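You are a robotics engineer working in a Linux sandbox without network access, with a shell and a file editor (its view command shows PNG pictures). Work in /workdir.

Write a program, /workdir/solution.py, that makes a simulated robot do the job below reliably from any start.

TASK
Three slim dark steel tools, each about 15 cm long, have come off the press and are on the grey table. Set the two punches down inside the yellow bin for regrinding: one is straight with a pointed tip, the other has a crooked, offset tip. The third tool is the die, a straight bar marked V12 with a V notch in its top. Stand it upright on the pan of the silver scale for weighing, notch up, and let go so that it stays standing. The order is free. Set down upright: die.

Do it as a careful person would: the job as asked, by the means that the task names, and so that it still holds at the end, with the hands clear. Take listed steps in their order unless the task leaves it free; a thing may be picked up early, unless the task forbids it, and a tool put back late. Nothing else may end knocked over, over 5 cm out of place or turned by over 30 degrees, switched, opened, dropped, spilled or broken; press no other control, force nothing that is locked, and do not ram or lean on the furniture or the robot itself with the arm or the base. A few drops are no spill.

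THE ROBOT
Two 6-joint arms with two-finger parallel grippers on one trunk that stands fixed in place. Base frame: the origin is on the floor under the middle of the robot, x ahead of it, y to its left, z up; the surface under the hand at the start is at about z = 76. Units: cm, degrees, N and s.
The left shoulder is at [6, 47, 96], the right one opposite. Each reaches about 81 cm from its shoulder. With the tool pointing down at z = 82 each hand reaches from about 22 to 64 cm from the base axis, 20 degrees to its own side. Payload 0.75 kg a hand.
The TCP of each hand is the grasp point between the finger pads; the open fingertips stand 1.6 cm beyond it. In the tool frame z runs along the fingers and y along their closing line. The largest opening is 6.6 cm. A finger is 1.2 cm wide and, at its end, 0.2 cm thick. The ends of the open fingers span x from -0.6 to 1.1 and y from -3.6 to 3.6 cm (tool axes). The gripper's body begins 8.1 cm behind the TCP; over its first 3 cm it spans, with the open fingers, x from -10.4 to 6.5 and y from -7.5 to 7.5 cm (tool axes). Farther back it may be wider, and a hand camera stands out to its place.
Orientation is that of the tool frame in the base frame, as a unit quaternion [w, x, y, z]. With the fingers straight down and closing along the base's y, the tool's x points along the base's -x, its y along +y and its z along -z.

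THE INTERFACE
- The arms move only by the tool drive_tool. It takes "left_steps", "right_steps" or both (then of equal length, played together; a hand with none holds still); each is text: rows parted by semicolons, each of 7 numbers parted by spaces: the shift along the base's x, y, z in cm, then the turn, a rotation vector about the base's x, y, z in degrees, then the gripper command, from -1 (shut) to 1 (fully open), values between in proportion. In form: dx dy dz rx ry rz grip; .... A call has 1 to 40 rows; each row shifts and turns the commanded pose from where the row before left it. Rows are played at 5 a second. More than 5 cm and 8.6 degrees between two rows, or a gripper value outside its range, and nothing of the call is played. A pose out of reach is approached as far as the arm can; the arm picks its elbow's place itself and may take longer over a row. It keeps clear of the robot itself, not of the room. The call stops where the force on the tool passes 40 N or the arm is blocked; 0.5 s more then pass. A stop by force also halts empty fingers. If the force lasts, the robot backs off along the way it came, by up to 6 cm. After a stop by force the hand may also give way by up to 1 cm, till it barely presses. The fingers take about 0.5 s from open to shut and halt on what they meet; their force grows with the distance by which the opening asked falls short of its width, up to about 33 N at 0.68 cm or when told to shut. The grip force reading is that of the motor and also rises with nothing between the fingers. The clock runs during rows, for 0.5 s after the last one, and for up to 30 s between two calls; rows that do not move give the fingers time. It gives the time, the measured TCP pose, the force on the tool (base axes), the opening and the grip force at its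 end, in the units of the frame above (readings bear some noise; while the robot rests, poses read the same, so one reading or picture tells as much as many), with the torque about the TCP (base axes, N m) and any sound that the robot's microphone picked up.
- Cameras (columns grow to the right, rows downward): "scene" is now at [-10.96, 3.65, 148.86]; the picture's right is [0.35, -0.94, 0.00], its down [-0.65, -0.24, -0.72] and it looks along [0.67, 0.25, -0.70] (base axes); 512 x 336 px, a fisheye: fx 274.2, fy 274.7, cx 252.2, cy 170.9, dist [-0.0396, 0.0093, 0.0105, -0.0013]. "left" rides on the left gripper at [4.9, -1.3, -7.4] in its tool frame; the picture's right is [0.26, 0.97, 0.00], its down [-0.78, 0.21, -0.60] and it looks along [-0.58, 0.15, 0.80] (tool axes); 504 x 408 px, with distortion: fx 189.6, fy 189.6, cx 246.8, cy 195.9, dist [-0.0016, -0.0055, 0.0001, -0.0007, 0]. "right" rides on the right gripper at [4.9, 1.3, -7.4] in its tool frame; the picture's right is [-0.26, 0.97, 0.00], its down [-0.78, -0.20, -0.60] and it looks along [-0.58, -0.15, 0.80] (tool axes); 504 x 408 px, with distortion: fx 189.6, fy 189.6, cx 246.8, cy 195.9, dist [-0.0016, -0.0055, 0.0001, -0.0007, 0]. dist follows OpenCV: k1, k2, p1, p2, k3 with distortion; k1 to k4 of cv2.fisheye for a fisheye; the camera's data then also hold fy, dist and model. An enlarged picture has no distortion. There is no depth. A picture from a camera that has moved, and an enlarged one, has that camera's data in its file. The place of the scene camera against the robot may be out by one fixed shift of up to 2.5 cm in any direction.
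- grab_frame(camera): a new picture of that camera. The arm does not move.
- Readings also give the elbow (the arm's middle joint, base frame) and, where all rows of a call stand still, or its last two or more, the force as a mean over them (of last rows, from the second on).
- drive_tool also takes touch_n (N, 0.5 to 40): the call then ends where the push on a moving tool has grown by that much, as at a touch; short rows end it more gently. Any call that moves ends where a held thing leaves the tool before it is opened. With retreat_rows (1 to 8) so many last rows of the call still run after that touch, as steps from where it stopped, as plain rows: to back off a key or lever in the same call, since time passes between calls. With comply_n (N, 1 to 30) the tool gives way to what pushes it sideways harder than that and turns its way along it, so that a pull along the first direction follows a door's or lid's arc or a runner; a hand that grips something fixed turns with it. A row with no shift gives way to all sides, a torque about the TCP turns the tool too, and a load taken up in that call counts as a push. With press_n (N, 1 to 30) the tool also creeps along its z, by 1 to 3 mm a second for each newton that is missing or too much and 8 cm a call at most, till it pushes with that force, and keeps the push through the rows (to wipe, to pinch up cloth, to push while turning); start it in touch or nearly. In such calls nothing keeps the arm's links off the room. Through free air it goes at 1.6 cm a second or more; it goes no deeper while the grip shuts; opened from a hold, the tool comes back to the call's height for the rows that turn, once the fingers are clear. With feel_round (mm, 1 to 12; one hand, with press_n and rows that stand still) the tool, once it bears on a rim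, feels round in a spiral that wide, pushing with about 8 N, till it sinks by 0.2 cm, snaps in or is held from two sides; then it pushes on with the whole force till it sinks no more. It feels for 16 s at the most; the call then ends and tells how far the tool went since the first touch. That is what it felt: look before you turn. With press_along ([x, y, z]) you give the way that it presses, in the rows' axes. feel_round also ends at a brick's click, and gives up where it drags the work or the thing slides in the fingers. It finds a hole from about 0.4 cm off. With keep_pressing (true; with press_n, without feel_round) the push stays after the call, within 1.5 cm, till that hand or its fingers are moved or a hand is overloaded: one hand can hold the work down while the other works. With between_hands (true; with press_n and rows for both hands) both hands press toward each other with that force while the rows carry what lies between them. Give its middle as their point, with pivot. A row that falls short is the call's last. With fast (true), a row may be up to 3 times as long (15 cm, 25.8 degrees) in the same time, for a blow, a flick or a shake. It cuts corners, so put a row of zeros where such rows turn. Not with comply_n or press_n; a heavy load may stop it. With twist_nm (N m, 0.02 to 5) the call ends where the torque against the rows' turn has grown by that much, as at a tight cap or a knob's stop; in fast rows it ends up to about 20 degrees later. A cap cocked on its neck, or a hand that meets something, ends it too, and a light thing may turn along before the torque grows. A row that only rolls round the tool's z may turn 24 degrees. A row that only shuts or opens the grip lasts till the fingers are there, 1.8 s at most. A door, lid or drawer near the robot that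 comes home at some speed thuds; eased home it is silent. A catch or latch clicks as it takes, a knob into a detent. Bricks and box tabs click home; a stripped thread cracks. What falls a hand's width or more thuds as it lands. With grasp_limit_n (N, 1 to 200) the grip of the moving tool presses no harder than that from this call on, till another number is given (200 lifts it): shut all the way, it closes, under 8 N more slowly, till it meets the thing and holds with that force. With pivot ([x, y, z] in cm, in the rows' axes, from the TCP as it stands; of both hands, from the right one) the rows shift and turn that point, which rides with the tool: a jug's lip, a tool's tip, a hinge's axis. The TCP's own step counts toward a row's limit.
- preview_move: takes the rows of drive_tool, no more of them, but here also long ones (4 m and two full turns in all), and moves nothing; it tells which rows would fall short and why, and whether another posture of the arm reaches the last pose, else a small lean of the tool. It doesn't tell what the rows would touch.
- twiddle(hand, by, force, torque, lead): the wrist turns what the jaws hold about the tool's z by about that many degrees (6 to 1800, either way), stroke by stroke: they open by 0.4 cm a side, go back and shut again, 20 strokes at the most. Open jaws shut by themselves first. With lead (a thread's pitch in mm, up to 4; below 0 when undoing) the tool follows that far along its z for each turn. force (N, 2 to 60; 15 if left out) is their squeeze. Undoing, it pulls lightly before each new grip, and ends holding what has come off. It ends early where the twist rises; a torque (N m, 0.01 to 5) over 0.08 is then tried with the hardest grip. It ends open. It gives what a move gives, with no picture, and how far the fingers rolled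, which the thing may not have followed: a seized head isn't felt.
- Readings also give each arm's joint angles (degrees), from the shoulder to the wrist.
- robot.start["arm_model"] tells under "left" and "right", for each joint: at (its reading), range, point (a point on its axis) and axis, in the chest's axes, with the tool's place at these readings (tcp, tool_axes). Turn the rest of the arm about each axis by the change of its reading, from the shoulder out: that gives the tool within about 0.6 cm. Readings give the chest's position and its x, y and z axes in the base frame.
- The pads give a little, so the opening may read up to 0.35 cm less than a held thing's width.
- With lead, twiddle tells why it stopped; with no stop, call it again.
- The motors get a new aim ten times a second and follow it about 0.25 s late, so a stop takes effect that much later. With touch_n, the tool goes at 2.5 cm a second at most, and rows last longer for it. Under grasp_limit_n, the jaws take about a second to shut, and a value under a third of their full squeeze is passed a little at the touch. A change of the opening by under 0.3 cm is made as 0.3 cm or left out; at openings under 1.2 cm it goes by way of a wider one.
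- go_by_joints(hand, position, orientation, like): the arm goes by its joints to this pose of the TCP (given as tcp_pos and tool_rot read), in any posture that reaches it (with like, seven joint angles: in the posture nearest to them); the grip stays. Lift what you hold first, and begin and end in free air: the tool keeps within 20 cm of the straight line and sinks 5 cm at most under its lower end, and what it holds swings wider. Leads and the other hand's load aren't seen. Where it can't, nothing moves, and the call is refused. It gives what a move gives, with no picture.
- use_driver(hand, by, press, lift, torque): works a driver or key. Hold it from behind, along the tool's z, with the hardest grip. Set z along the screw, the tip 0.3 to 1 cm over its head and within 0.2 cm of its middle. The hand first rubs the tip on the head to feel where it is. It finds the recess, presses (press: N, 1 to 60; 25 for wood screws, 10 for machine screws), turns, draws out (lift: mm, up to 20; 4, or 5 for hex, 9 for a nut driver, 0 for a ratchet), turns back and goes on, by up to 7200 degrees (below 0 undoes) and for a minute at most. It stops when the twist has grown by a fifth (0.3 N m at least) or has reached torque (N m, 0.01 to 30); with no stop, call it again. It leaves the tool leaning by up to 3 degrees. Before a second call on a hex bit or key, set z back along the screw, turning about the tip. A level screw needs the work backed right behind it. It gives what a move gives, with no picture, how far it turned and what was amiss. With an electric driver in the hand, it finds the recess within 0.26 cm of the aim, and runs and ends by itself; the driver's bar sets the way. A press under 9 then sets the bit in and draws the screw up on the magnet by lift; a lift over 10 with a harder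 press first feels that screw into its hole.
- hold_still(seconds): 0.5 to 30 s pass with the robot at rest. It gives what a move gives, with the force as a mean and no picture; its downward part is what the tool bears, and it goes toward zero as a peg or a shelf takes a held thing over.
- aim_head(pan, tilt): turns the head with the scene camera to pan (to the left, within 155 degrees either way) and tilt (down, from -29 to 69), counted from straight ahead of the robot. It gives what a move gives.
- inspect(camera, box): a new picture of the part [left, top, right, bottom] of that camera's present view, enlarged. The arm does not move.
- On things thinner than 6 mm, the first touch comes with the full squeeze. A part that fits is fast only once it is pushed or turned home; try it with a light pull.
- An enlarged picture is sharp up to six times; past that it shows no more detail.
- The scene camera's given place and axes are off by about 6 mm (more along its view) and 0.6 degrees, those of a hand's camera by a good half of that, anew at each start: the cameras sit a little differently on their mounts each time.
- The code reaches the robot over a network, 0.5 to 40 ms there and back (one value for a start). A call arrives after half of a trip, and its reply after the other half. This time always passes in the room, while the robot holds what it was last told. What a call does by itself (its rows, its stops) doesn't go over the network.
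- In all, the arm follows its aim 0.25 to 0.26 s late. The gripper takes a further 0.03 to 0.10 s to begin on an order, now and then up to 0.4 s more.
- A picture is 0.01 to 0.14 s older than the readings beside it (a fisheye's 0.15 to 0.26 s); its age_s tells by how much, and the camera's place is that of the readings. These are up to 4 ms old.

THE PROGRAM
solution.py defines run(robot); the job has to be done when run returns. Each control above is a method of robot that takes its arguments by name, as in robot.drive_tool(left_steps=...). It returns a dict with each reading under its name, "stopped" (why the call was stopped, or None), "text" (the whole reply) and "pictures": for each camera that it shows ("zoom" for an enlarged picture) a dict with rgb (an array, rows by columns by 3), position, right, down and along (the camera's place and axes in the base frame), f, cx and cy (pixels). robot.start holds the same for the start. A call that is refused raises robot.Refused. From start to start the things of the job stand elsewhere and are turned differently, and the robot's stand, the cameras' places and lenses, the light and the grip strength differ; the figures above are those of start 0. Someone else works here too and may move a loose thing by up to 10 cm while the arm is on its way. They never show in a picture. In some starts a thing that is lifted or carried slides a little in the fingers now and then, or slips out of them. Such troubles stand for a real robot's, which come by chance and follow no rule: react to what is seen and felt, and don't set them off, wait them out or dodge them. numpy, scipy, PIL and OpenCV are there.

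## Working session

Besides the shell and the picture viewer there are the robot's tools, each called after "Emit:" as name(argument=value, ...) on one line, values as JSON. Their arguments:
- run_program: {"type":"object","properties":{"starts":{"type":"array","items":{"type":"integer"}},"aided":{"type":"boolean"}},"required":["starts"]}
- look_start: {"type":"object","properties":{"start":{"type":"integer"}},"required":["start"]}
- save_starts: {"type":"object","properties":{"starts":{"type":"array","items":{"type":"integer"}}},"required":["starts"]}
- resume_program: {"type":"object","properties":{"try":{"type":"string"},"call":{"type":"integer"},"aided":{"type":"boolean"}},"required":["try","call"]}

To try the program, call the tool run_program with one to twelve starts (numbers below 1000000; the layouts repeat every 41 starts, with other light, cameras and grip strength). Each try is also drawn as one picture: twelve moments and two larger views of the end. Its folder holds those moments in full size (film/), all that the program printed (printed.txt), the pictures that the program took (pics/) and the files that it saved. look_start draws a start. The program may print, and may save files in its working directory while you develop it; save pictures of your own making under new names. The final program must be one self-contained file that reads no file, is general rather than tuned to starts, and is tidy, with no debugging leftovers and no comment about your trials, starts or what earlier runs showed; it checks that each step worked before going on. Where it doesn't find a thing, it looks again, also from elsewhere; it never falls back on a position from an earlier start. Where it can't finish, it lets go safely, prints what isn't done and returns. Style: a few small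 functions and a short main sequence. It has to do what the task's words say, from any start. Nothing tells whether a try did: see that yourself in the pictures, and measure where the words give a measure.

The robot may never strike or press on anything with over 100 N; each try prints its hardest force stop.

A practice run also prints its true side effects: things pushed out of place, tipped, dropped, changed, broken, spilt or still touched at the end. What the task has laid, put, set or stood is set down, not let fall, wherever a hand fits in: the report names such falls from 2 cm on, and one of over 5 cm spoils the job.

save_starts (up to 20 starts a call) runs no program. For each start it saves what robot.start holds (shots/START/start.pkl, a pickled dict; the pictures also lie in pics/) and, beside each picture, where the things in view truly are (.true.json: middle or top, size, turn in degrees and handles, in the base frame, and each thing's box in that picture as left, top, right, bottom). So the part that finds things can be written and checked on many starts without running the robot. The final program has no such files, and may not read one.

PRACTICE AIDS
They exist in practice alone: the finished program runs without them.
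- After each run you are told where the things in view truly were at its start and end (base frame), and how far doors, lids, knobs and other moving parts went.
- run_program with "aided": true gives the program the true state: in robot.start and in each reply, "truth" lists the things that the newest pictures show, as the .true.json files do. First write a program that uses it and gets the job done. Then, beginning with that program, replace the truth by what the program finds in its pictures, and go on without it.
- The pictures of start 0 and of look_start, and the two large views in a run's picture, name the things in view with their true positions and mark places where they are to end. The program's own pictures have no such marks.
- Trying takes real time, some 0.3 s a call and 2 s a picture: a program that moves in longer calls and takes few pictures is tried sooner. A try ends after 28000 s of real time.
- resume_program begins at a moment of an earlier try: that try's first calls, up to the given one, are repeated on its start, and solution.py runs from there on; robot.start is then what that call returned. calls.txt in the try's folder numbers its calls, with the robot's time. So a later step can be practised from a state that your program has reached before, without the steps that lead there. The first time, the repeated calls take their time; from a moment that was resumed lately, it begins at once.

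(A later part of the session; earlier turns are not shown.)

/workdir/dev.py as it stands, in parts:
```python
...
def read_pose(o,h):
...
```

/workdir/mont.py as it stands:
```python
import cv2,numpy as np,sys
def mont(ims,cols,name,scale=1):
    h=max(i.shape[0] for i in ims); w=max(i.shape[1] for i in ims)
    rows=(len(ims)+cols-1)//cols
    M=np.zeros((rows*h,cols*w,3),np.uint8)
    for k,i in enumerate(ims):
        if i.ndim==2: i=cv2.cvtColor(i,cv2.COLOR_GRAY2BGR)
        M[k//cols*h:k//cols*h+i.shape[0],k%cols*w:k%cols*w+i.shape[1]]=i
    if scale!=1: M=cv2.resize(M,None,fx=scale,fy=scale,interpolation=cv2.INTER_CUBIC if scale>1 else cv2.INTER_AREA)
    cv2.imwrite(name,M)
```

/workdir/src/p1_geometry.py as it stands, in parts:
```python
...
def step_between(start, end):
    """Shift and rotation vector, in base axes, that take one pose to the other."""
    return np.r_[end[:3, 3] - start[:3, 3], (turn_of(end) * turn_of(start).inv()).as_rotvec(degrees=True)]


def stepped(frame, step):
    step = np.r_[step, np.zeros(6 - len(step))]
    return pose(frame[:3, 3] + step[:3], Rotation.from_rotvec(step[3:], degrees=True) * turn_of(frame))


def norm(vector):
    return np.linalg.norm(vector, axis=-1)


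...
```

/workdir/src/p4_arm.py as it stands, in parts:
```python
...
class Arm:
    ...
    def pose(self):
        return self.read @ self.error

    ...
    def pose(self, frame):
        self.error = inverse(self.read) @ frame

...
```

```bash
cd /workdir && cat src/p6_plans.py src/p7_job.py devwrap.py dev.py
```

```text
# ---------------------------------------------------------------- choosing poses

LYING_OPENING, RELEASE_OPENING = 5.4, 3.6


def blocks(cell, but=None):
    """What stands on the table, as (frame, x range, y range, top)."""
    (x, y), rim, scale = BIN_HALF, TABLE + BIN_HEIGHT, pose(cell.scale.pose[:3, 3])
    walls = [((-x, x), (y - .4, y), rim), ((-x, x), (-y, .4 - y), rim), ((-x, 1 - x), (-y, y), rim),
             ((x - .4, x), (y - 1.2, y), rim), ((x - .4, x), (-y, 1.2 - y), rim), ((x - .4, x), (-y, y), TABLE + BIN_FRONT)]
    found = [(cell.bin.pose, *wall) for wall in walls]
    control_panel, height_gauge = ((-13, 12), (-50, -15), TABLE + 11), ((-2, 14), (20, 34), TABLE + 20)
    found += [(scale, *control_panel), (scale, *height_gauge)]
    if cell.die is not but and cell.die.stands:
        found += [(pose(cell.die.pose[:3, 3]), (-2.5, 2.5), (-2.5, 2.5), cell.die.pose[2, 3] + 7.5)]
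    return found


def clearance(points, obstacles):
    """For each set of points, the least distance to the obstacles."""
    gaps = []
    for frame, xs, ys, top in obstacles:
        x, y, _ = np.moveaxis(apply(inverse(frame), points), -1, 0)
        outside = np.maximum(xs[0] - x, x - xs[1]), np.maximum(ys[0] - y, y - ys[1]), points[..., 2] - top
        gaps.append(np.sqrt(sum(np.maximum(side, 0) ** 2 for side in outside).min(-1)))
    return np.min(gaps, 0)


def hand_points(arm, width):
    """Points on the hand's skin, about a centimetre apart."""
    points = []
    for part in arm.hand_parts(width):
        for a, b in part[ConvexHull(part).simplices[:, [[0, 1], [1, 2], [2, 0]]].reshape(-1, 2)]:
            points += list(np.linspace(a, b, int(norm(b - a) / 1.2) + 2))
    points = np.array([point for point in points if point[2] > -15])
    return points[np.unique(np.round(points), axis=0, return_index=True)[1]]


def backed_off(tools, thing, distance):
    """The way to a standing thing is along the fingers, to a lying one from above."""
    return tools @ pose([0, 0, -distance]) if thing.stands else pose(distance * UP) @ tools


def grasp_cost(cell, arm, thing, tools, opening):
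    """Strain and crowding of each grasp, and of the way to it."""
    cost, points = 0, hand_points(arm, opening)
    for back in (0, 5):
        moved = backed_off(tools, thing, back)
        cost = cost + arm.strain(moved) + 8 * excess(1.5, clearance(apply(moved, points), blocks(cell, thing)))
    return cost


def lying_grasps(thing, pitches):
    """Grasps across a lying tool at each of its holds, the fingers pointing toward its longer part by `pitches`."""
    tools = []
    for hold in thing.holds:
        spot, heading = apply(thing.pose, hold), bearing(-hold[0] * thing.pose[:3, 0])
        level = apply(thing.pose, thing.shape.corners[abs(thing.shape.corners[:, 0] - hold[0]) < 4.5])[:, 2].min()
        for pitch in pitches:
            for spin in (0, 180):
                tool = tool_pose(spot, heading, pitch) @ pose(turn=[0, 0, spin]) @ pose(-PAD)
                tools.append(stepped(tool, excess(level + 0.1, apply(tool, FINGER)[:, 2].min()) * UP))
    return np.array(tools)


def standing_grasps(die):
    """Grasps near the top of the standing die, from each side; those on the broad faces come first."""
    spot, broad = apply(die.pose, die.holds[0]), bearing(die.pose[:3, 1])
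    return np.array([tool_pose(spot, broad + side, pitch) for side in (0, 180, 90, 270) for pitch in (35, 40, 45)])


def plan_standing(cell, arm, held):
    """The cost and the pose of the die on the pan that suit a hand that holds it so."""
    middle = cell.scale.pose[:3, 3] + (1.8, 0, PAN_HEIGHT)
    shifts = box((-3, -1.5, 0), (-1.5, 0, 1.5), (0,))
    stands = np.array([stand for shift in shifts for stand in spun(pose(middle + shift) @ UPRIGHT)])
    tools = stands @ inverse(held)
    costs = arm.strain(tools) + 0.1 * norm(stands[:, :2, 3] - middle[:2]) + 0.02 * norm(arm.wrist(tools))
    return costs.min(), stands[costs.argmin()]


def plan_laying(cell, arm, punch, held, near=None):
    """The cost and the tool pose that lay the punch lowest in the bin, one end on its floor, with the hand clear.

    The third result is the angle by which the floor turns the punch in the fingers on the way there.
    """
    hand, walls, random = hand_points(arm, RELEASE_OPENING), blocks(cell), np.random.default_rng(0)
    neighbours = [apply(other.pose, other.shape.points[::8]) for other in cell.others(punch) if other in cell.punches]
    sinks = np.sign(held[0, 3])

    def judge(choices):
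        x, y, heading, pitch, roll, eased, gap = choices.T
        tools = tool_pose(np.c_[x, y, 0 * x], heading, pitch, roll)
        laid = tools @ swung(held, sinks * abs(eased))
        corners = apply(laid, punch.shape.corners)
        rise = TABLE + BIN_FLOOR + abs(gap) - corners[..., 2].min(1)
        tools[:, 2, 3] = rise
        across = abs(apply(inverse(cell.bin.pose), corners)[..., :2])
        cost = laid[:, 2, 3] + rise - TABLE + 2 * abs(gap) + 0.01 * abs(eased) + 0.02 * abs(roll) + arm.strain(tools)
        cost += 5 * excess(across, BIN_HALF - 2).max(1).sum(1) + 8 * excess(1.1, clearance(apply(tools, hand), walls))
        cost += 3 * excess(TABLE + 2.5, rise)
        for points in neighbours:
            cost += 0.5 * excess(3, norm(corners[:, :, None, :2] - points[:, :2]).min((1, 2)))
        return cost, tools

    spread = np.array([3, 3, 15, 12, 10, 10, 1.0])
    if near is None:
        headings = bearing(cell.bin.pose[:3, 0]) + np.array([0, 180])
        seeds = [np.r_[cell.bin.pose[:2, 3], heading, np.zeros(4)] for heading in headings]
    else:
        azimuth, _, _, spin, pitch, roll = arm.polar(near)
        seeds, spread = [np.r_[near[:2, 3], azimuth + spin, pitch, roll, 0, 0]], spread * (.3, .3, .3, .3, .3, 1, 1)
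    outcomes = []
    for seed in seeds:
        choices = seed + spread * random.standard_normal((300, 7))
        for shrink in np.geomspace(0.7, 0.05, 12):
            best = choices[np.argsort(judge(choices)[0])[:10]]
            choices = np.r_[best, best.repeat(12, 0) + shrink * spread * random.standard_normal((120, 7))]
        cost, tools = judge(best[:1])
        outcomes.append((cost[0], tools[0], sinks * abs(best[0, 5])))
    return min(outcomes, key=lambda outcome: outcome[0])


# ---------------------------------------------------------------- the job

def pick(cell, arm, thing, tool, opening):
    """Closes in on the thing in two stages, looking at it from each, and grips it."""
    grasp = inverse(thing.pose) @ tool
    arm.grip(opening)
    arm.travel(arm.within_reach(backed_off(tool, thing, 12)))
    for back, limit in ((4.5, 3.0), (0, 1.5)):
        before = thing.pose
        if not cell.look_at(thing, arm):
            thing.pose = None
            raise Trouble(f'the {thing.name} is not where it was')
        change = step_between(before, thing.pose)
        if norm(change[:3]) > limit or norm(change[3:]) > 15:
            raise Trouble(f'the {thing.name} has been moved')
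        target = backed_off(thing.pose @ grasp, thing, back)
        if not arm.follow([backed_off(target, thing, 0.5)], 1.0 if back else 0.5):
            raise Trouble(f'the hand was stopped on its way to the {thing.name}')
        arm.settle(target)
    arm.grip(0)
    if not 1 < arm.width < 4.5:
        raise Trouble(f'the fingers missed the {thing.name}')
    arm.load = thing
    arm.follow([stepped(arm.pose, 5.5 * UP)], 0.7)


def lay_in_bin(cell, arm):
    """Lowers the punch till its long end lies on the bin's floor, and on as far as the hand fits; then lets go."""
    punch = arm.load
    _, tool, _ = plan_laying(cell, arm, punch, arm.held)
    arm.travel(arm.within_reach(pose([*tool[:2, 3], TRAVEL_HEIGHT], turn_of(tool))))
    for near in (None, tool):
        cell.look_at_load(arm)
        _, tool, eased = plan_laying(cell, arm, punch, arm.held, near if near is None else tool)
        laid, hanging = (apply(tool @ swung(arm.held, angle), punch.shape.corners) for angle in (eased, 0))
        touch = stepped(tool, (laid - hanging)[hanging[:, 2].argmin()])
        if near is None:
            arm.travel(stepped(touch, 3 * UP))
            arm.settle(stepped(touch, 2.5 * UP), 0.4)
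    arm.follow([touch, tool], 0.4)
    arm.settle(tool)
    cell.look_at_load(arm)
    arm.grip(RELEASE_OPENING)
    arm.sweep([arm.polar(arm.within_reach(pose([*tool[:2, 3], TRAVEL_HEIGHT], turn_of(tool))))], 2)


def bin_punch(cell, punch):
    options = []
    for arm in cell.arms:
        tools = lying_grasps(punch, (20, 28, 35))
        costs = grasp_cost(cell, arm, punch, tools, LYING_OPENING)
        options += [(cost, arm, tool) for cost, tool in zip(costs, tools)]
    best = np.inf, None, None
    for cost, arm, tool in sorted(options, key=lambda option: option[0]):
        if cost + 4 < best[0]:
            total = cost + plan_laying(cell, arm, punch, inverse(tool) @ punch.pose)[0]
            best = min(best, (total, arm, tool), key=lambda option: option[0])
    _, arm, tool = best
    cell.other(arm).park()
    pick(cell, arm, punch, tool, LYING_OPENING)
    lay_in_bin(cell, arm)
    if not cell.look_in_bin(punch, arm):
        punch.pose = None
        raise Trouble(f'the {punch.name} is not seen in the bin')


def lean_of(die):
    return np.degrees(np.arccos(min(die.pose[2, 0], 1)))


def righted(die, gap):
    """The die turned upright about its foot, with that gap above the pan."""
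    foot = apply(die.pose, [-7.5, 0, 0])
    turn = unit(np.cross(die.pose[:3, 0], UP)) * lean_of(die)
    return pose([*foot[:2], TABLE + PAN_HEIGHT + gap + 7.5], turn_of(stepped(die.pose, [0, 0, 0, *turn])))


def watch_pan(cell, helper):
    """Brings the free hand's camera to where it sees the pan from the side."""
    pan = cell.scale.pose[:3, 3]
    toward = unit((pan - helper.shoulder) * (1, 1, 0))
    helper.grip(WIDE_OPEN)
    helper.travel(tool_pose(pan - 25 * toward + 24 * UP, bearing(toward), 40))


def stand_on_pan(cell, arm, helper):
    """Carries the die over the pan, rights it by sight, lowers it till its foot is down, and lets go."""
    die = arm.load
    _, stand = plan_standing(cell, arm, arm.held)
    start, end = arm.polar(arm.pose), arm.polar(stepped(stand @ inverse(arm.held), 4 * UP))
    for speed in (1.5, 0.7, 0.4):
        if arm.sweep([np.r_[end[0], arm.polar(arm.pose)[1], end[2], arm.polar(arm.pose)[3:]], end], speed):
            break
    for _ in range(10):
        cell.look_at_load(arm, helper)
        gap = die.corners[:, 2].min() - TABLE - PAN_HEIGHT
        if lean_of(die) < 1.8 and gap < 0.15:
            break
        ready = lean_of(die) < 1.3 and gap < 1.5
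        target = righted(die, -0.2 if ready else 0.8) @ inverse(arm.held)
        arm.follow([target], 0.3)
        arm.settle(target, 0.15)
    arm.grip(WIDE_OPEN)
    arm.follow([arm.pose @ pose([0, 0, -11])], 1.0)


def weigh_die(cell, die):
    arm, helper = cell.right, cell.left
    tools = standing_grasps(die)
    costs = grasp_cost(cell, arm, die, tools, WIDE_OPEN) + 0.7 * (np.arange(len(tools)) >= len(tools) / 2)
    costs += [plan_standing(cell, arm, inverse(tool) @ die.pose)[0] for tool in tools]
    pick(cell, arm, die, tools[costs.argmin()], WIDE_OPEN)
    watch_pan(cell, helper)
    stand_on_pan(cell, arm, helper)
    die.pose, die.doubt = righted(die, 0), RESTING
    if not cell.look_at(die, arm):
        die.pose = None
        raise Trouble('the die is not seen standing on the pan')


def back_away(cell):
    for arm in cell.arms:
        arm.grip(WIDE_OPEN)
        arm.park()


def run(robot):
    cell = Cell(robot)
    for arm in cell.arms:
        arm.travel(tool_pose([28, 24 * arm.sign, TABLE + 30], -45 * arm.sign))
    cell.find(cell.bin, cell.scale)
    cell.orient(*cell.arms)
    cell.find(cell.die, *cell.punches)
    for thing, step in [(cell.die, weigh_die), *((punch, bin_punch) for punch in cell.punches)]:
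        for _ in range(4):
            try:
                if thing.pose is None:
                    back_away(cell)
                    cell.find(thing)
                step(cell, thing)
                break
            except Trouble as trouble:
                print(trouble)
    back_away(cell)


import pickle as _pickle, time as _time, traceback as _tb, os as _os
_D={'truth':{},'n':0,'k':0,'t':0}
_out=open('dbg.txt','w')
def _p(*a): print('[%3d %5.1f]'%(_D['n'],_D['t']),*a,file=_out,flush=True)
_print=print
_N={'bin':'parts bin','die':'bending die','scale':'parts scale pan'}
class _Log:
    def __init__(s,robot): s._r=robot; s._L=[('start',{},robot.start)]; s.start=robot.start; s.Refused=robot.Refused
    def __getattr__(s,name):
        f=getattr(s._r,name)
        def call(**k):
            o=f(**k); _D['n']+=1; _D['t']=o.get('time_s',_D['t'])
            for t in o.get('truth') or []: _D['truth'][t['name']]=t
            c=dict(o); c['pictures']={n:dict(p,rgb=cv2.imencode('.png',p['rgb'])[1]) for n,p in (o.get('pictures') or {}).items()}
            s._L.append((name,k,c))
            if name=='drive_tool':
                h='left' if 'left_steps' in k else 'right'; rows=np.array([r.split() for r in k[h+'_steps'].split(';')],float)
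                _p('   ',h[0],len(rows),'d',np.round(rows[:,:6].sum(0),1),'at',np.round(o[h+'_tcp_pos'],1),'q',np.round(o[h+'_joint angles'])[[3,4,5,6]],'F',np.round(o[h+'_ft_force']),'w',o[h+'_grip_width'],o[h+'_grip_force'],('STOP '+o['stopped'][:90]) if o['stopped'] else '',[l for l in o['text'].split('\n') if 'sound' in l or 'heard' in l] or '')
            return o
        return call
def _show(sights,tag):
    ims={}
    for view,t in sights:
        if t.pose is None: continue
        key=(round(view.f,2),tuple(np.round(view.mount[:3,2],4)),id(view.carrier))
        if key not in ims:
            im=np.clip(view.rgb[...,::-1]*1.7,0,255).astype(np.uint8); im[view.hidden>0,2]=80; ims[key]=im
        P,N,off,cl=edge_offsets(view,t,4.)
        for q,o,c in zip(view.pixels(P),off,cl): cv2.circle(ims[key],tuple(np.int32(q*16)),16,(0,255,0) if c>.4 and abs(o)<1.5 else (0,0,255),-1,cv2.LINE_AA,4)
    M=np.zeros((512,512*len(ims),3),np.uint8)
    for i,im in enumerate(ims.values()): M[:im.shape[0],512*i:512*i+im.shape[1]]=im
    if ims: cv2.imwrite('o%03d_%s.jpg'%(_D['n'],tag),M,[1,88])
def _desc(t):
    if t.pose is None: return t.name+' none'
    T=_D['truth'].get(_N.get(t.name,t.name),{}); c=T.get('centre') or T.get('top')
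    s='%s at %s az %.0f lean %.1f low %.2f'%(t.name,np.round(t.pose[:3,3],1),bearing(t.pose[:3,1 if t.stands else 0]),np.degrees(np.arccos(min(1,abs(t.pose[2,0])))),t.corners[:,2].min())
    if t.stands: s+=' ax %s'%np.round(np.degrees(t.pose[:2,0]),1)
    return s+' | TRUE %s yaw %s tilt %s low %s'%(c,T.get('yaw'),T.get('tilt'),(T.get('foot_top_z') or [0])[0])
_fit,_best=fit,best_fit
def fit(sights,reach=16.):
    _fit(sights,reach); _D['sights']=sights
def best_fit(thing,trials,reach,support=()):
    _D['score']=_best(thing,trials,reach,support); return _D['score']
def _wrap(name):
    f=getattr(Cell,name)
    def g(self,*a):
        t0=_time.process_time(); r=f(self,*a); arms=[x for x in a if isinstance(x,Arm)]; things=[x for x in a if isinstance(x,Thing)] or [arms[0].load if name=='look_at_load' else self.bin]
        S=_D['sights']
        if name=='orient':
            _p('  orient',' '.join('%.2f'%match([s]) for s in S),'head',np.round(step_between(camera_pose(self.fisheye),self.head.pose),1),*[np.round(step_between(x.read,x.pose),1) for x in arms])
            if len(arms)==2 and not arms[0].load and not arms[1].load: _show(S,name)
            return r
        for t in things: _p(name,r if not isinstance(r,float) else '','%.2f'%_D['score'],[round(float(match([s])),2) for s in S if s[1] is t],_desc(t),*[np.round(step_between(x.read,x.pose),1) for x in arms],'%.1fs'%(_time.process_time()-t0))
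        if name!='search_for': _show([s for s in S if s[1] is things[0]]+[s for s in S if s[0].carrier is not self.head and s[1] is not things[0]],name)
        return r
    setattr(Cell,name,g)
for _n in ('orient','search_for','look_at','look_at_load','look_in_bin'): _wrap(_n)
def _trace(name):
    f=globals()[name]
    def g(*a,**k):
        _p('>>',name,*[getattr(x,'side',None) or getattr(x,'name','') for x in a])
        try: return f(*a,**k)
        except Trouble as e: _p('!! TROUBLE',e); raise
    globals()[name]=g
for _n in ('pick','lay_in_bin','bin_punch','stand_on_pan','weigh_die','back_away','relay','stand_up'):
    if _n in globals(): _trace(_n)
_run=run
def run(robot):
    L=_Log(robot)
    np.set_printoptions(precision=2,suppress=True,linewidth=170)
    try: _run(L)
    finally: _p('cpu',_time.process_time()); _pickle.dump(L._L,open('log.pkl','wb'))
import glob,pickle,json,time
for _f in sorted(glob.glob('/workdir/src/p*.py')): exec(compile(open(_f).read(),_f,'exec'))
from mont import mont
np.set_printoptions(precision=2,suppress=True,linewidth=170)
def load(run): return pickle.load(open(glob.glob(f'/workdir/runs/{run}/log.pkl' if '_' in str(run) else f'/workdir/runs/{run}*/log.pkl')[0],'rb'))
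def read_pose(o,h):
    q=o[h+'_tool_rot']; return pose(o[h+'_tcp_pos'],Rotation.from_quat([*q[1:],q[0]]))
def undist(p):
    if p.get('dist') is None: return p
    K=np.array([[p['f'],0,p['cx']],[0,p['fy'],p['cy']],[0,0,1]])
    return dict(p,rgb=cv2.undistort(p['rgb'],K,np.array(p['dist'],float)))
def show(view,things,gain=1.6,s=1):
    im=np.clip(view.rgb[...,::-1]*gain,0,255).astype(np.uint8); im[view.hidden>0,2]=90
    im=cv2.resize(im,None,fx=s,fy=s,interpolation=cv2.INTER_CUBIC)
    for t in things:
        P,N,off,cl=edge_offsets(view,t,4.)
        for q,o,c in zip((view.pixels(P)+.5)*s-.5,off,cl):
            cv2.circle(im,tuple(np.int32(q*16)),14,(0,255,0) if c>.4 and abs(o)<1.5 else (0,0,255),-1,cv2.LINE_AA,4)
    return im
def true_pose(t):
    n=t['name']; c=t.get('centre')
    if n=='straight punch': return STRAIGHT,pose([*c[:2],76.75],[0,0,90])
    if n=='offset punch': return OFFSET,pose([*c[:2],76.75],[0,0,-90])
    if n=='bending die': return DIE,pose(c,[0,0,t['yaw']])@pose(turn=[0,-90,0])
    if n=='parts bin': return BIN,pose([*c[:2],76],[0,0,t['yaw']-90])
    if n=='parts scale pan': return SCALE,pose([t['top'][0]-1.8,t['top'][1],76])
```

```bash
cd /workdir && ls runs/ runs/009_start4
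```

```text
runs/:
002_start1
004_start0
005_start0
006_start0
007_start9
008_start1
008_start12
008_start16
008_start17
008_start18
008_start19
008_start21
008_start22
008_start28
008_start30
008_start4
008_start7
009_start4

runs/009_start4:
calls.txt
dbg.txt
film
film.png
log.pkl
o017_orient.jpg
o031_look_at.jpg
o036_look_at.jpg
o048_look_at_load.jpg
o057_look_at_load.jpg
o066_look_at_load.jpg
o071_look_at.jpg
o077_look_at.jpg
o082_look_at.jpg
o092_look_at_load.jpg
o098_look_at_load.jpg
o106_look_at_load.jpg
o112_look_in_bin.jpg
o118_look_at.jpg
o123_look_at.jpg
o135_look_at.jpg
o141_look_at.jpg
o154_look_at.jpg
o161_look_at.jpg
o172_look_at_load.jpg
o179_look_at_load.jpg
o185_look_at_load.jpg
o192_look_in_bin.jpg
pics
printed.txt
solution.py
```

View /workdir/start0/pics/000_scene.png

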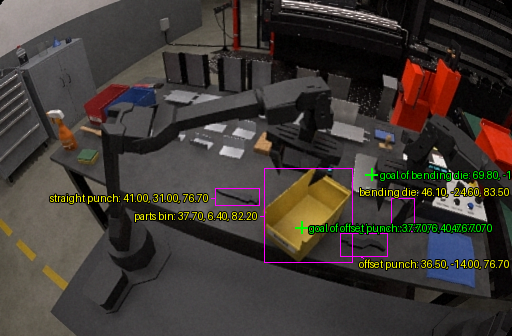

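```bash
cd /workdir && python3 -c "
import cv2,numpy as np
ims=[cv2.imread('runs/009_start4/'+n) for n in ['o048_look_at_load.jpg','o057_look_at_load.jpg','o066_look_at_load.jpg']]
print([i.shape for i in ims])
cv2.imwrite('/tmp/a.jpg',np.vstack([i[:,:1536] for i in ims]),[1,90])
"; sed -n 1,200p runs/009_start4/dbg.txt | cut -c1-230 | awk 'NR>=14 && NR<=62'
```

```text
[(512, 1536, 3), (512, 1536, 3), (512, 1536, 3)]
[ 31  34.5] look_at True 0.88 [0.88] die at [ 42.6 -15.7  83.5] az -149 lean 0.0 low 76.00 ax [0. 0.] | TRUE [42.7, -15.5, 83.5] yaw 123.0 tilt 0 low 76.0 [ 0.5 -0.4  0.7  0.8  1.9 -2.6] 1.7s
[ 32  38.6]     r 10 d [-3.8  5.5 -6.3 -2.6 -1.5  3.7] at [ 44.  -18.5  91.4] q [  82.   43.   80. -117.] F [4. 1. 5.] w 6.6 0.1  
[ 33  39.4]     r 1 d [-0.2  0.3 -0.3  0.  -0.   0.4] at [ 43.8 -18.2  90.9] q [  82.   43.   79. -117.] F [6. 1. 5.] w 6.6 0.0  
[ 36  39.4]   orient 0.70 0.84 0.76 0.56 head [-2.4  0.7  0.   0.  -0.1 -0.1] [ 0.3 -0.1  0.3  1.   2.1 -2.3]
[ 36  39.4] look_at True 0.84 [0.84] die at [ 42.3 -15.4  83.5] az -147 lean 0.0 low 76.00 ax [0. 0.] | TRUE [42.7, -15.5, 83.5] yaw 123.0 tilt 0 low 76.0 [ 0.3 -0.1  0.5  0.7  2.  -2.6] 1.6s
[ 37  43.3]     r 9 d [-1.6  2.6 -2.6 -0.   0.1  2. ] at [ 42.2 -15.6  88.3] q [  84.   44.   76. -119.] F [ 1. -1.  5.] w 6.6 0.0  
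[ 38  44.0]     r 1 d [-0.2  0.3 -0.2  0.  -0.4 -0. ] at [ 42.1 -15.3  88. ] q [  84.   44.   75. -119.] F [6. 2. 6.] w 6.6 0.0  
[ 39  45.3]     r 3 d [0. 0. 0. 0. 0. 0.] at [ 42.1 -15.3  88. ] q [  84.   44.   75. -119.] F [6. 2. 6.] w 3.59 31.9  
[ 40  47.4]     r 8 d [0.  0.  5.5 0.  0.  0. ] at [ 41.6 -15.5  90.4] q [  82.   43.   80. -114.] F [ -2.  -1. -16.] w 3.59 31.8  
[ 41  48.5]     l 3 d [0. 0. 0. 0. 0. 0.] at [ 28.   24.  105.9] q [98.  1. 90.  1.] F [ 2. -2. -1.] w 6.6 0.0  
[ 42  51.5]     l 12 d [ 17.8 -20.3  -5.9 -30.9 -26.5  -5.8] at [45.5  4.  99.9] q [ 81.   8.  39. -10.] F [-11.  11.  -1.] w 6.6 0.0  
[ 42  51.5] >> stand_on_pan  right left
[ 43  57.9]     r 29 d [ 22.7   0.6   3.4  -0.8  -3.2 -83.2] at [ 64.2 -14.9  94.8] q [ 59.  11.  41. -24.] F [-26. -14.  -9.] w 3.59 31.9  
[ 47  57.9]   orient 0.69 0.85 0.00 0.11 0.62 0.64 head [-1.6  0.6 -0.1  0.1 -0.2  0.2] [-0.   0.1  0.4  3.  -0.7 -3.1] [-0.3 -0.1 -0.   1.7 -2.9  0.8]
[ 48  57.9] look_at_load  0.89 [0.7, 0.78, 0.8] die at [ 64.6 -15.2  90.2] az 135 lean 3.8 low 82.71 ax [2.1 3.1] | TRUE [64.0, -15.7, 90.1] yaw 41.0 tilt 4 low 82.6 [ 0.5 -0.2  0.4  4.1  1.2 -2.3] [-0.6  0.1 -0.1  1.8 -2.8  0.6] 
[ 49  63.6]     r 15 d [-0.5 -0.7 -4.1  3.1 -2.1  0. ] at [ 63.8 -15.2  90.3] q [ 69.  19.  28. -32.] F [12.  7. -2.] w 3.59 32.4  
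[ 50  64.5]     r 1 d [-0.  -0.3  0.3  0.3  0.1  0.1] at [ 63.8 -15.5  90. ] q [ 70.  21.  28. -34.] F [10.  4. -6.] w 3.59 32.2  
[ 51  65.2]     r 1 d [-0.   0.   0.5  0.1 -0.1 -0.1] at [ 63.8 -15.6  89.9] q [ 70.  20.  28. -33.] F [ 3.  2. -9.] w 3.59 31.5  
[ 52  66.2]     r 2 d [ 0.   0.1  0.6  0.2 -0.5  0.2] at [ 63.7 -15.6  90. ] q [ 70.  20.  28. -33.] F [  3.   1. -10.] w 3.59 31.9  
[ 53  67.1]     r 2 d [ 0.   0.1  0.6  0.2 -0.6  0. ] at [ 63.7 -15.5  90. ] q [ 70.  21.  28. -33.] F [21. 10. -9.] w 3.59 31.8  
[ 56  67.1]   orient 0.70 0.85 0.00 0.11 0.69 0.62 head [-1.7  0.8 -0.   0.1 -0.2  0.2] [ 0.4 -0.2  0.4  3.5  0.6 -2.7] [-0.4  0.2  0.   1.8 -2.8  0.7]
[ 57  67.1] look_at_load  0.62 [0.62, 0.77, 0.32] die at [ 64.4 -15.6  85.5] az 135 lean 2.1 low 77.94 ax [2.1 0.1] | TRUE [63.7, -16.3, 85.4] yaw 41.0 tilt 0 low 77.9 [ 0.7 -0.3  0.3  4.3  2.  -2.4] [-0.7  0.3 -0.1  1.6 -2.7  0.7
[ 58  70.3]     r 3 d [-0.5 -0.   0.6  0.1 -2.1  0. ] at [ 63.4 -15.6  90. ] q [ 72.  21.  26. -34.] F [ 30.  13. -12.] w 3.59 32.0  
[ 59  71.2]     r 2 d [-0.1  0.   0.5  0.2 -0.6  0.1] at [ 63.3 -15.5  90. ] q [ 72.  21.  25. -34.] F [ 30.  14. -15.] w 3.59 32.5  
[ 60  72.2]     r 2 d [-0.  -0.1  0.5  0.3 -0.4  0. ] at [ 63.2 -15.5  90. ] q [ 73.  22.  25. -35.] F [ 2.  1. -0.] w 3.59 31.8 STOP stopped in row 2 (right hand): the force on the tool passed its limit at 40 N (the reading 
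[ 61  73.1]     r 2 d [ 0.  -0.1  0.5  0.3 -0.2 -0.4] at [ 63.2 -15.5  90. ] q [ 73.  21.  25. -34.] F [-9. -5. -5.] w 3.59 32.2  
[ 62  74.0]     r 2 d [ 0.  -0.   0.5  0.1 -0.5  0. ] at [ 63.2 -15.6  90. ] q [ 73.  21.  25. -34.] F [ 6.  3. -5.] w 3.59 31.7  
[ 65  74.0]   orient 0.70 0.86 0.00 0.11 0.68 0.64 head [-1.8  0.9 -0.   0.  -0.2  0.2] [ 0.4 -0.2  0.4  3.6  0.7 -2.7] [-0.5  0.2 -0.   1.8 -2.9  0.7]
[ 66  74.0] look_at_load  0.60 [0.63, 0.77, 0.24] die at [ 64.2 -15.6  85.2] az 134 lean 0.5 low 77.71 ax [ 0.2 -0.5] | TRUE [63.4, -16.3, 85.3] yaw 41.0 tilt 2 low 77.8 [ 0.8 -0.4  0.2  5.   1.7 -2.8] [-0.7  0.3 -0.1  1.8 -2.8  0
[ 67  77.4]     r 3 d [0. 0. 0. 0. 0. 0.] at [ 63.2 -15.6  90. ] q [ 73.  21.  25. -34.] F [-2.  0. -5.] w 6.58 0.0  
[ 68  80.3]     r 12 d [-6.1 -5.2  7.5  0.   0.   0. ] at [ 57.5 -20.4  98. ] q [ 90.  22.  28. -37.] F [17.  9. -1.] w 6.58 0.0  
[ 71  80.3]   orient 0.69 0.86 0.00 0.77 head [-2.2  1.5 -0.   0.1 -0.2  0.1] [ 0.1 -0.2  0.3  4.6  1.2 -2.4]
[ 71  80.3] look_at True 0.84 [0.84] die at [ 64.  -15.3  85.3] az 131 lean 0.0 low 77.80 ax [ 0. -0.] | TRUE [63.6, -16.3, 85.3] yaw 41.0 tilt 0 low 77.8 [ 0.  -0.1  0.3  4.2  0.8 -2.6] 1.4s
[ 71  80.3] >> bin_punch  straight punch
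[ 72  86.4]     r 17 d [-25.6 -26.5   7.7 -15.1  43.6 -40.8] at [ 32.5 -47.4 107.4] q [106.  -1.  92.  -5.] F [14.  2.  7.] w 6.58 0.1  
[ 72  86.4] >> pick  left straight punch  
[ 73  87.7]     l 3 d [0. 0. 0. 0. 0. 0.] at [45.7  3.8 99.9] q [ 81.   9.  38. -11.] F [-1.  0. -2.] w 5.39 0.0  
[ 74  92.1]     l 19 d [ -8.5  30.3  -9.8  18.5   8.1 -37.5] at [37.2 34.2 91.5] q [119.  25.  60. -91.] F [ 4. -1.  7.] w 5.39 0.1  
[ 77  92.1]   orient 0.70 0.84 0.75 0.43 head [-1.1  1.1  0.4 -0.3  0.3 -0. ] [-0.2  0.2 -0.4  3.7 -0.6 -1.3]
[ 77  92.1] look_at True 0.62 [0.62] straight punch at [36.2 31.2 76.8] az 90 lean 90.0 low 76.00 | TRUE [36.0, 31.0, 76.7] yaw -90.0 tilt 90 low 76.0 [-0.1  0.2 -0.5  3.7 -0.7 -1.2] 1.4s
[ 78  95.8]     l 9 d [-0.9  0.  -8.  -2.8 -2.7 -0.3] at [36.4 34.1 83.5] q [ 129.   36.   43. -107.] F [ 4. -0.  7.] w 5.39 0.1  
[ 79  96.5]     l 1 d [-0.1  0.1 -0.4  0.1  0.2 -0.1] at [36.2 34.2 83.1] q [ 129.   36.   42. -108.] F [ 3. -1.  8.] w 5.39 0.0  
[ 82  96.5]   orient 0.68 0.85 0.61 0.42 head [-1.4  0.6 -0.1 -0.1 -0.3  0. ] [-0.   0.1 -0.2  2.4  0.2 -2.3]
[ 82  96.5] look_at True 0.77 [0.77] straight punch at [36.4 31.2 76.8] az 90 lean 90.0 low 76.00 | TRUE [36.0, 31.0, 76.7] yaw -90.0 tilt 90 low 76.0 [-0.   0.1 -0.2  2.4  0.2 -2. ] 1.4s
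[ 83 100.2]     l 9 d [ 0.2  0.1 -4.4  1.5 -0.8  1.3] at [36.5 34.4 78.7] q [ 130.   41.   34. -113.] F [ 5. -0.  5.] w 5.39 0.0  
[ 84 101.0]     l 1 d [-0.  -0.1 -0.4 -0.2 -0.3 -0.1] at [36.4 34.3 78.3] q [ 131.   44.   33. -116.] F [5. 1. 6.] w 5.39 0.0  
[ 85 102.3]     l 3 d [0. 0. 0. 0. 0. 0.] at [36.4 34.3 78.3] q [ 131.   44.   33. -116.] F [4. 1. 8.] w 2.33 31.9  
[ 86 104.4]     l 8 d [0.  0.  5.5 0.  0.  0. ] at [35.4 34.5 82.1] q [ 131.   35.   41. -105.] F [ -3.   0. -16.] w 2.33 32.2  
[ 86 104.4] >> lay_in_bin  left
```

View /tmp/a.jpg

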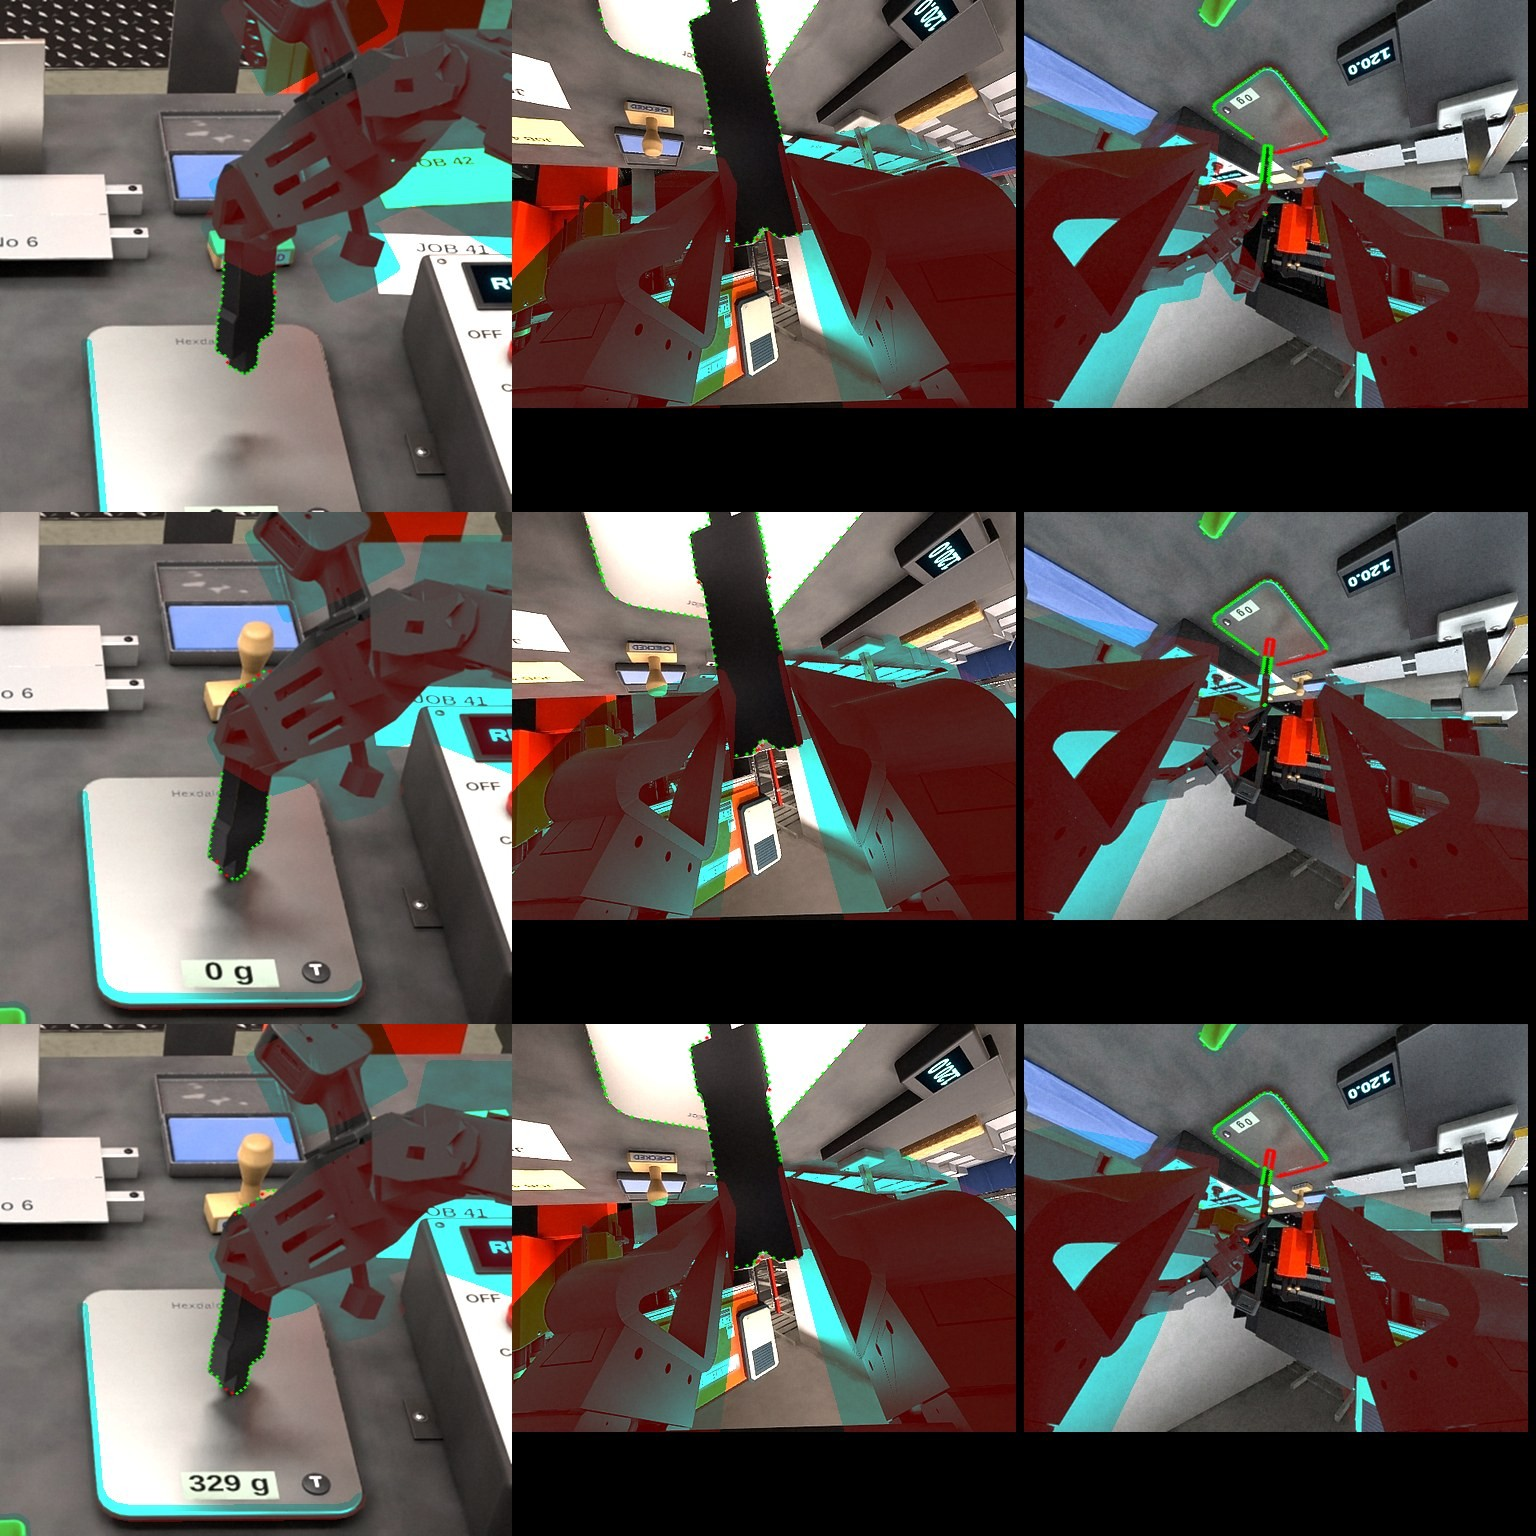

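```bash
cd /workdir && cat > t10.py <<'EOF'
from dev import *
import sys
L=load(sys.argv[1]); S=L[0][2]
print({k:(np.round(v,2).tolist() if not isinstance(v,str) else v) for k,v in S['arm_model']['right'].items()})
def FK(h,q):
    m=S['arm_model'][h]; T=np.eye(4)
    for a,p,ax,qq in zip(m['at'],m['point'],m['axis'],q):
        T=T@pose(p,np.array(ax)*(qq-a))@pose(-np.array(p))
    C=pose(S['chest position'],Rotation.from_matrix(np.array(S['chest axes']).T))
    return C@T@pose(m['tcp'],Rotation.from_matrix(np.array(m['tool_axes']).T))
free=[0,1,3,4,5,6]
def J(h,q):
    T=FK(h,q); return np.array([step_between(T,FK(h,q+np.eye(7)[j]*.01))/.01 for j in free]).T
cmd={h:read_pose(S,h) for h in('left','right')}; lastq={h:np.array(S[h+'_joint angles']) for h in cmd}
for i,(n,k,o) in enumerate(L):
    if n!='drive_tool': continue
    h='left' if 'left_steps' in k else 'right'
    for r in k[h+'_steps'].split(';'): cmd[h]=stepped(cmd[h],np.array(r.split(),float)[:6])
    q=np.array(o[h+'_joint angles']); R=read_pose(o,h)
    if o['stopped']: cmd[h]=R
    d=np.linalg.solve(J(h,q),step_between(R,cmd[h]))
    if h==sys.argv[2] and i<int(sys.argv[3]): print(i,'moved',np.round((q-lastq[h])[free],1),'lag',np.round(d,1),'fk',np.round(norm(step_between(FK(h,q),R)[:3]),2),'w',o[h+'_grip_width'],'STOP' if o['stopped'] else '')
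    lastq[h]=q
EOF
python3 t10.py 009_start4 right 73; python3 t10.py 009_start4 left 115 | tail -n +2
```

```text
Traceback (most recent call last):
  File "/workdir/t10.py", line 4, in <module>
    print({k:(np.round(v,2).tolist() if not isinstance(v,str) else v) for k,v in S['arm_model']['right'].items()})
              ~~~~~~~~^^^^^
numpy._core._exceptions._UFuncOutputCastingError: Cannot cast ufunc 'multiply' output from dtype('float64') to dtype('bool') with casting rule 'same_kind'
Traceback (most recent call last):
  File "/workdir/t10.py", line 4, in <module>
    print({k:(np.round(v,2).tolist() if not isinstance(v,str) else v) for k,v in S['arm_model']['right'].items()})
              ~~~~~~~~^^^^^
numpy._core._exceptions._UFuncOutputCastingError: Cannot cast ufunc 'multiply' output from dtype('float64') to dtype('bool') with casting rule 'same_kind'
```

```bash
cd /workdir && sed -i 's/^print({k:.*/print(S["arm_model"]["right"])/' t10.py && python3 t10.py 009_start4 right 73; python3 t10.py 009_start4 left 115 | tail -n +2
```

```text
{'at': [59.95, 12.35, 0.0, 66.87, -0.05, 101.46, 59.78], 'range': [[-175.0, 175.0], [-104.0, 70.0], [0.0, 0.0], [2.0, 178.0], [-175.0, 175.0], [-105.0, 126.0], [-175.0, 175.0]], 'point': [[6.0, -47.0, -4.81], [6.0, -47.0, 0.0], [6.0, -47.0, 0.0], [12.13, -36.41, 28.03], [21.96, -19.4, 31.77], [26.88, -10.9, 33.64], [26.83, -11.01, 23.17]], 'axis': [[0.0, 0.0, 1.0], [-0.8656, 0.5007, 0.0], [0.0, 0.0, 0.0], [-0.8656, 0.5007, 0.0], [0.4919, 0.8504, 0.187], [-0.8655, 0.5008, -0.0008], [-0.0052, -0.0106, -0.9999]], 'slides': [False, False, False, False, False, False, False], 'tcp': [26.79, -11.11, 13.67], 'tool_axes': [[-1.0, -0.0021, 0.0044], [-0.0022, 0.9999, -0.0106], [-0.0044, -0.0106, -0.9999]]}
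4 moved [-14.2 -19.2  30.8   0.9 -11.2 -58.7] lag [ 0.4 -1.1  1.2 -0.9 -1.3  0.1] fk 0.06 w 6.6 
26 moved [ 0.  -0.5  0.5  0.1 -0.2  0. ] lag [ 0.6 -0.4  0.6 -1.  -1.1  0.1] fk 0.06 w 6.6 
27 moved [ -33.6   38.7  -26.    42.9    2.2 -114.1] lag [ 0.3 -0.8  2.3  0.1 -2.9 -1. ] fk 0.08 w 6.6 
32 moved [  8.3   0.8   9.9  -0.8 -12.3  -3.6] lag [ 0.5 -0.1  1.4  0.4 -2.6 -1. ] fk 0.02 w 6.6 
33 moved [ 0.4  0.2  0.4  0.  -0.6 -0.7] lag [ 0.5  0.   1.   0.4 -2.2 -0.6] fk 0.07 w 6.6 
37 moved [ 3.6  2.7  1.2  1.1 -3.2 -1.3] lag [ 0.7 -0.1  1.   0.4 -2.5 -0.7] fk 0.11 w 6.6 
38 moved [ 0.4  0.1  0.   0.1 -0.8 -0.1] lag [ 0.7 -0.3  1.4  0.5 -2.6 -0.8] fk 0.04 w 6.6 
39 moved [ 0.1  0.   0.3  0.1 -0.2 -0.2] lag [ 0.6 -0.2  1.1  0.4 -2.4 -0.6] fk 0.08 w 3.59 
40 moved [ 0.1 -1.5 -2.4 -1.5  5.   5.4] lag [ 0.5 -3.7  0.6  0.7 -1.9 -0.4] fk 0.03 w 3.59 
43 moved [  1.6   7.  -22.9 -31.8 -39.2  89.6] lag [ 0.9 -0.2 -1.7 -2.8 -0.9  2.9] fk 0.05 w 3.59 
49 moved [ -0.5   0.1  10.3   7.8 -13.1  -7.7] lag [ 0.5 -1.2 -0.6 -2.4 -1.2  2.8] fk 0.06 w 3.59 
50 moved [-0.5  0.   0.6  1.9  0.  -2. ] lag [ 0.6 -1.7 -0.6 -2.9 -0.9  3.4] fk 0.06 w 3.59 
51 moved [ 0.   0.   0.  -0.8  0.4  1. ] lag [ 0.7 -2.2 -0.6 -2.6 -1.   3. ] fk 0.07 w 3.59 
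52 moved [ 0.  -0.1 -0.1  0.1  0.2 -0.1] lag [ 0.8 -2.7 -0.6 -2.6 -1.2  3. ] fk 0.12 w 3.59 
53 moved [ 0.   0.   0.1  0.6 -0.1 -0.6] lag [ 0.8 -3.1 -0.6 -3.1 -1.3  3.5] fk 0.08 w 3.59 
58 moved [ 0.3 -1.   2.4  0.  -2.7 -0.5] lag [ 0.9 -4.   0.1 -3.1 -1.8  3.3] fk 0.04 w 3.59 
59 moved [ 0.1 -0.1  0.2 -0.1 -0.3 -0.2] lag [ 0.8 -4.7  0.4 -2.6 -1.8  2.9] fk 0.1 w 3.59 
60 moved [ 0.  -0.2  0.5  1.  -0.3 -1.3] lag [ 0. -0. -0.  0.  0.  0.] fk 0.06 w 3.59 STOP
61 moved [ 0.   0.  -0.1 -0.6  0.1  1.1] lag [ 0.  -0.5  0.2 -0.  -0.1 -0.3] fk 0.06 w 3.59 
62 moved [ 0.   0.   0.  -0.1  0.1  0.1] lag [-0.  -1.1  0.3  0.2 -0.2 -0.5] fk 0.04 w 3.59 
67 moved [ 0.   0.   0.  -0.3  0.   0. ] lag [-0.1 -1.   0.4  0.6 -0.3 -0.6] fk 0.07 w 6.58 
68 moved [ -2.3 -19.3  17.    1.8   2.6  -2.9] lag [-0.4 -1.4  1.2  1.2 -0.3 -1.4] fk 0.02 w 6.58 
72 moved [-23.8 -37.5  15.9 -23.6  64.6  32. ] lag [-0.1 -1.2  3.3  0.5 -1.3  0.3] fk 0.03 w 6.58 
3 moved [ -4.3 -13.6  18.8   0.7  -4.9 -49. ] lag [ 0.5 -1.1  0.7 -0.7 -0.7  0.1] fk 0.03 w 6.6 
41 moved [-0.1 -0.7  0.4  0.1 -0.1 -0.3] lag [ 0.5 -0.4  0.3 -0.8 -0.6  0.5] fk 0.05 w 6.6 
42 moved [  0.   28.8 -17.5   7.5 -51.  -10.9] lag [ 0.3  0.   0.1 -1.3 -1.5  1.2] fk 0.02 w 6.6 
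73 moved [-0.2  0.3 -0.2  0.7 -0.5 -0.6] lag [ 0.4 -0.2  0.1 -2.  -0.7  1.7] fk 0.03 w 5.39 
74 moved [-35.5 -19.6  38.5  15.6  22.  -80.3] lag [ 0.8  0.6  1.6 -0.2 -3.6  0.4] fk 0.05 w 5.39 
78 moved [ -1.1   8.2   9.4  11.1 -16.9 -16.1] lag [ 0.7  1.2  1.2  0.9 -3.5 -0.7] fk 0.02 w 5.39 
79 moved [ 0.   0.4  0.6  0.7 -0.8 -0.8] lag [ 0.8  1.4  0.8  0.5 -3.3 -0.4] fk 0.03 w 5.39 
83 moved [ 0.5  7.2  1.2  4.8 -8.3 -5.4] lag [ 0.9  1.5  0.8  2.  -3.4 -1.8] fk 0.04 w 5.39 
84 moved [ 0.1  0.7  0.4  2.3 -0.9 -2.5] lag [ 1.   1.5  0.6  1.5 -3.2 -1.3] fk 0.09 w 5.39 
85 moved [-0.1  0.   0.   0.1 -0.1  0. ] lag [ 1.   1.5  0.6  1.5 -3.2 -1.3] fk 0.01 w 2.33 
86 moved [ 0.1 -7.2 -0.3 -9.   7.9 10.9] lag [ 1.  -1.3 -0.1  0.2 -2.6 -0. ] fk 0.04 w 2.33 
87 moved [ 36.7   0.1 -47.3 -43.7  42.  162.3] lag [ 0.1  1.  -1.1 -0.1  0.3  0.5] fk 0.07 w 2.33 
88 moved [  7.   19.9 -31.    8.8  18.9  62.4] lag [-0.4 -0.5  0.9  1.1 -1.4 -0.1] fk 0.06 w 2.33 
93 moved [  2.2   1.3  29.8   1.5 -35.8   9.1] lag [-0.3  0.4  0.8  1.4 -2.  -0.8] fk 0.04 w 2.31 
94 moved [ 0.1  0.4  1.1  0.1 -1.5  0.2] lag [-0.4  0.9  0.   1.5 -1.4 -1. ] fk 0.01 w 2.31 
99 moved [ -0.8   5.4  -2.3   1.3  -0.7 -11.5] lag [-0.8  1.1 -1.4  1.6 -0.4 -1.7] fk 0.08 w 2.33 
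100 moved [-0.3  0.5 -1.   0.   0.3 -0.8] lag [-0.8  0.7 -1.3  1.6 -0.4 -1.4] fk 0.08 w 2.31 
101 moved [-0.2  0.  -0.3  0.   0.1 -0.1] lag [-0.7  0.4 -1.1  1.5 -0.4 -1.1] fk 0.02 w 2.31 
102 moved [ 0.   0.  -0.4  0.   0.4  0. ] lag [-0.6  0.1 -0.7  1.4 -0.8 -1. ] fk 0.03 w 2.31 
107 moved [ 0.   0.  -0.1  0.   0.   0.2] lag [-0.6  0.  -0.4  1.4 -0.9 -1.2] fk 0.04 w 3.63 
108 moved [  0.1  -8.6 -20.6  -0.3  29.6   1.5] lag [-0.6 -1.8 -0.1  1.3 -0.9 -0.3] fk 0.03 w 3.63 
113 moved [ -55.3  -44.5   43.    -0.3    4.4 -119.9] lag [ 0.5 -0.7  1.5 -1.1 -0.9  0.3] fk 0.01 w 3.63 
```

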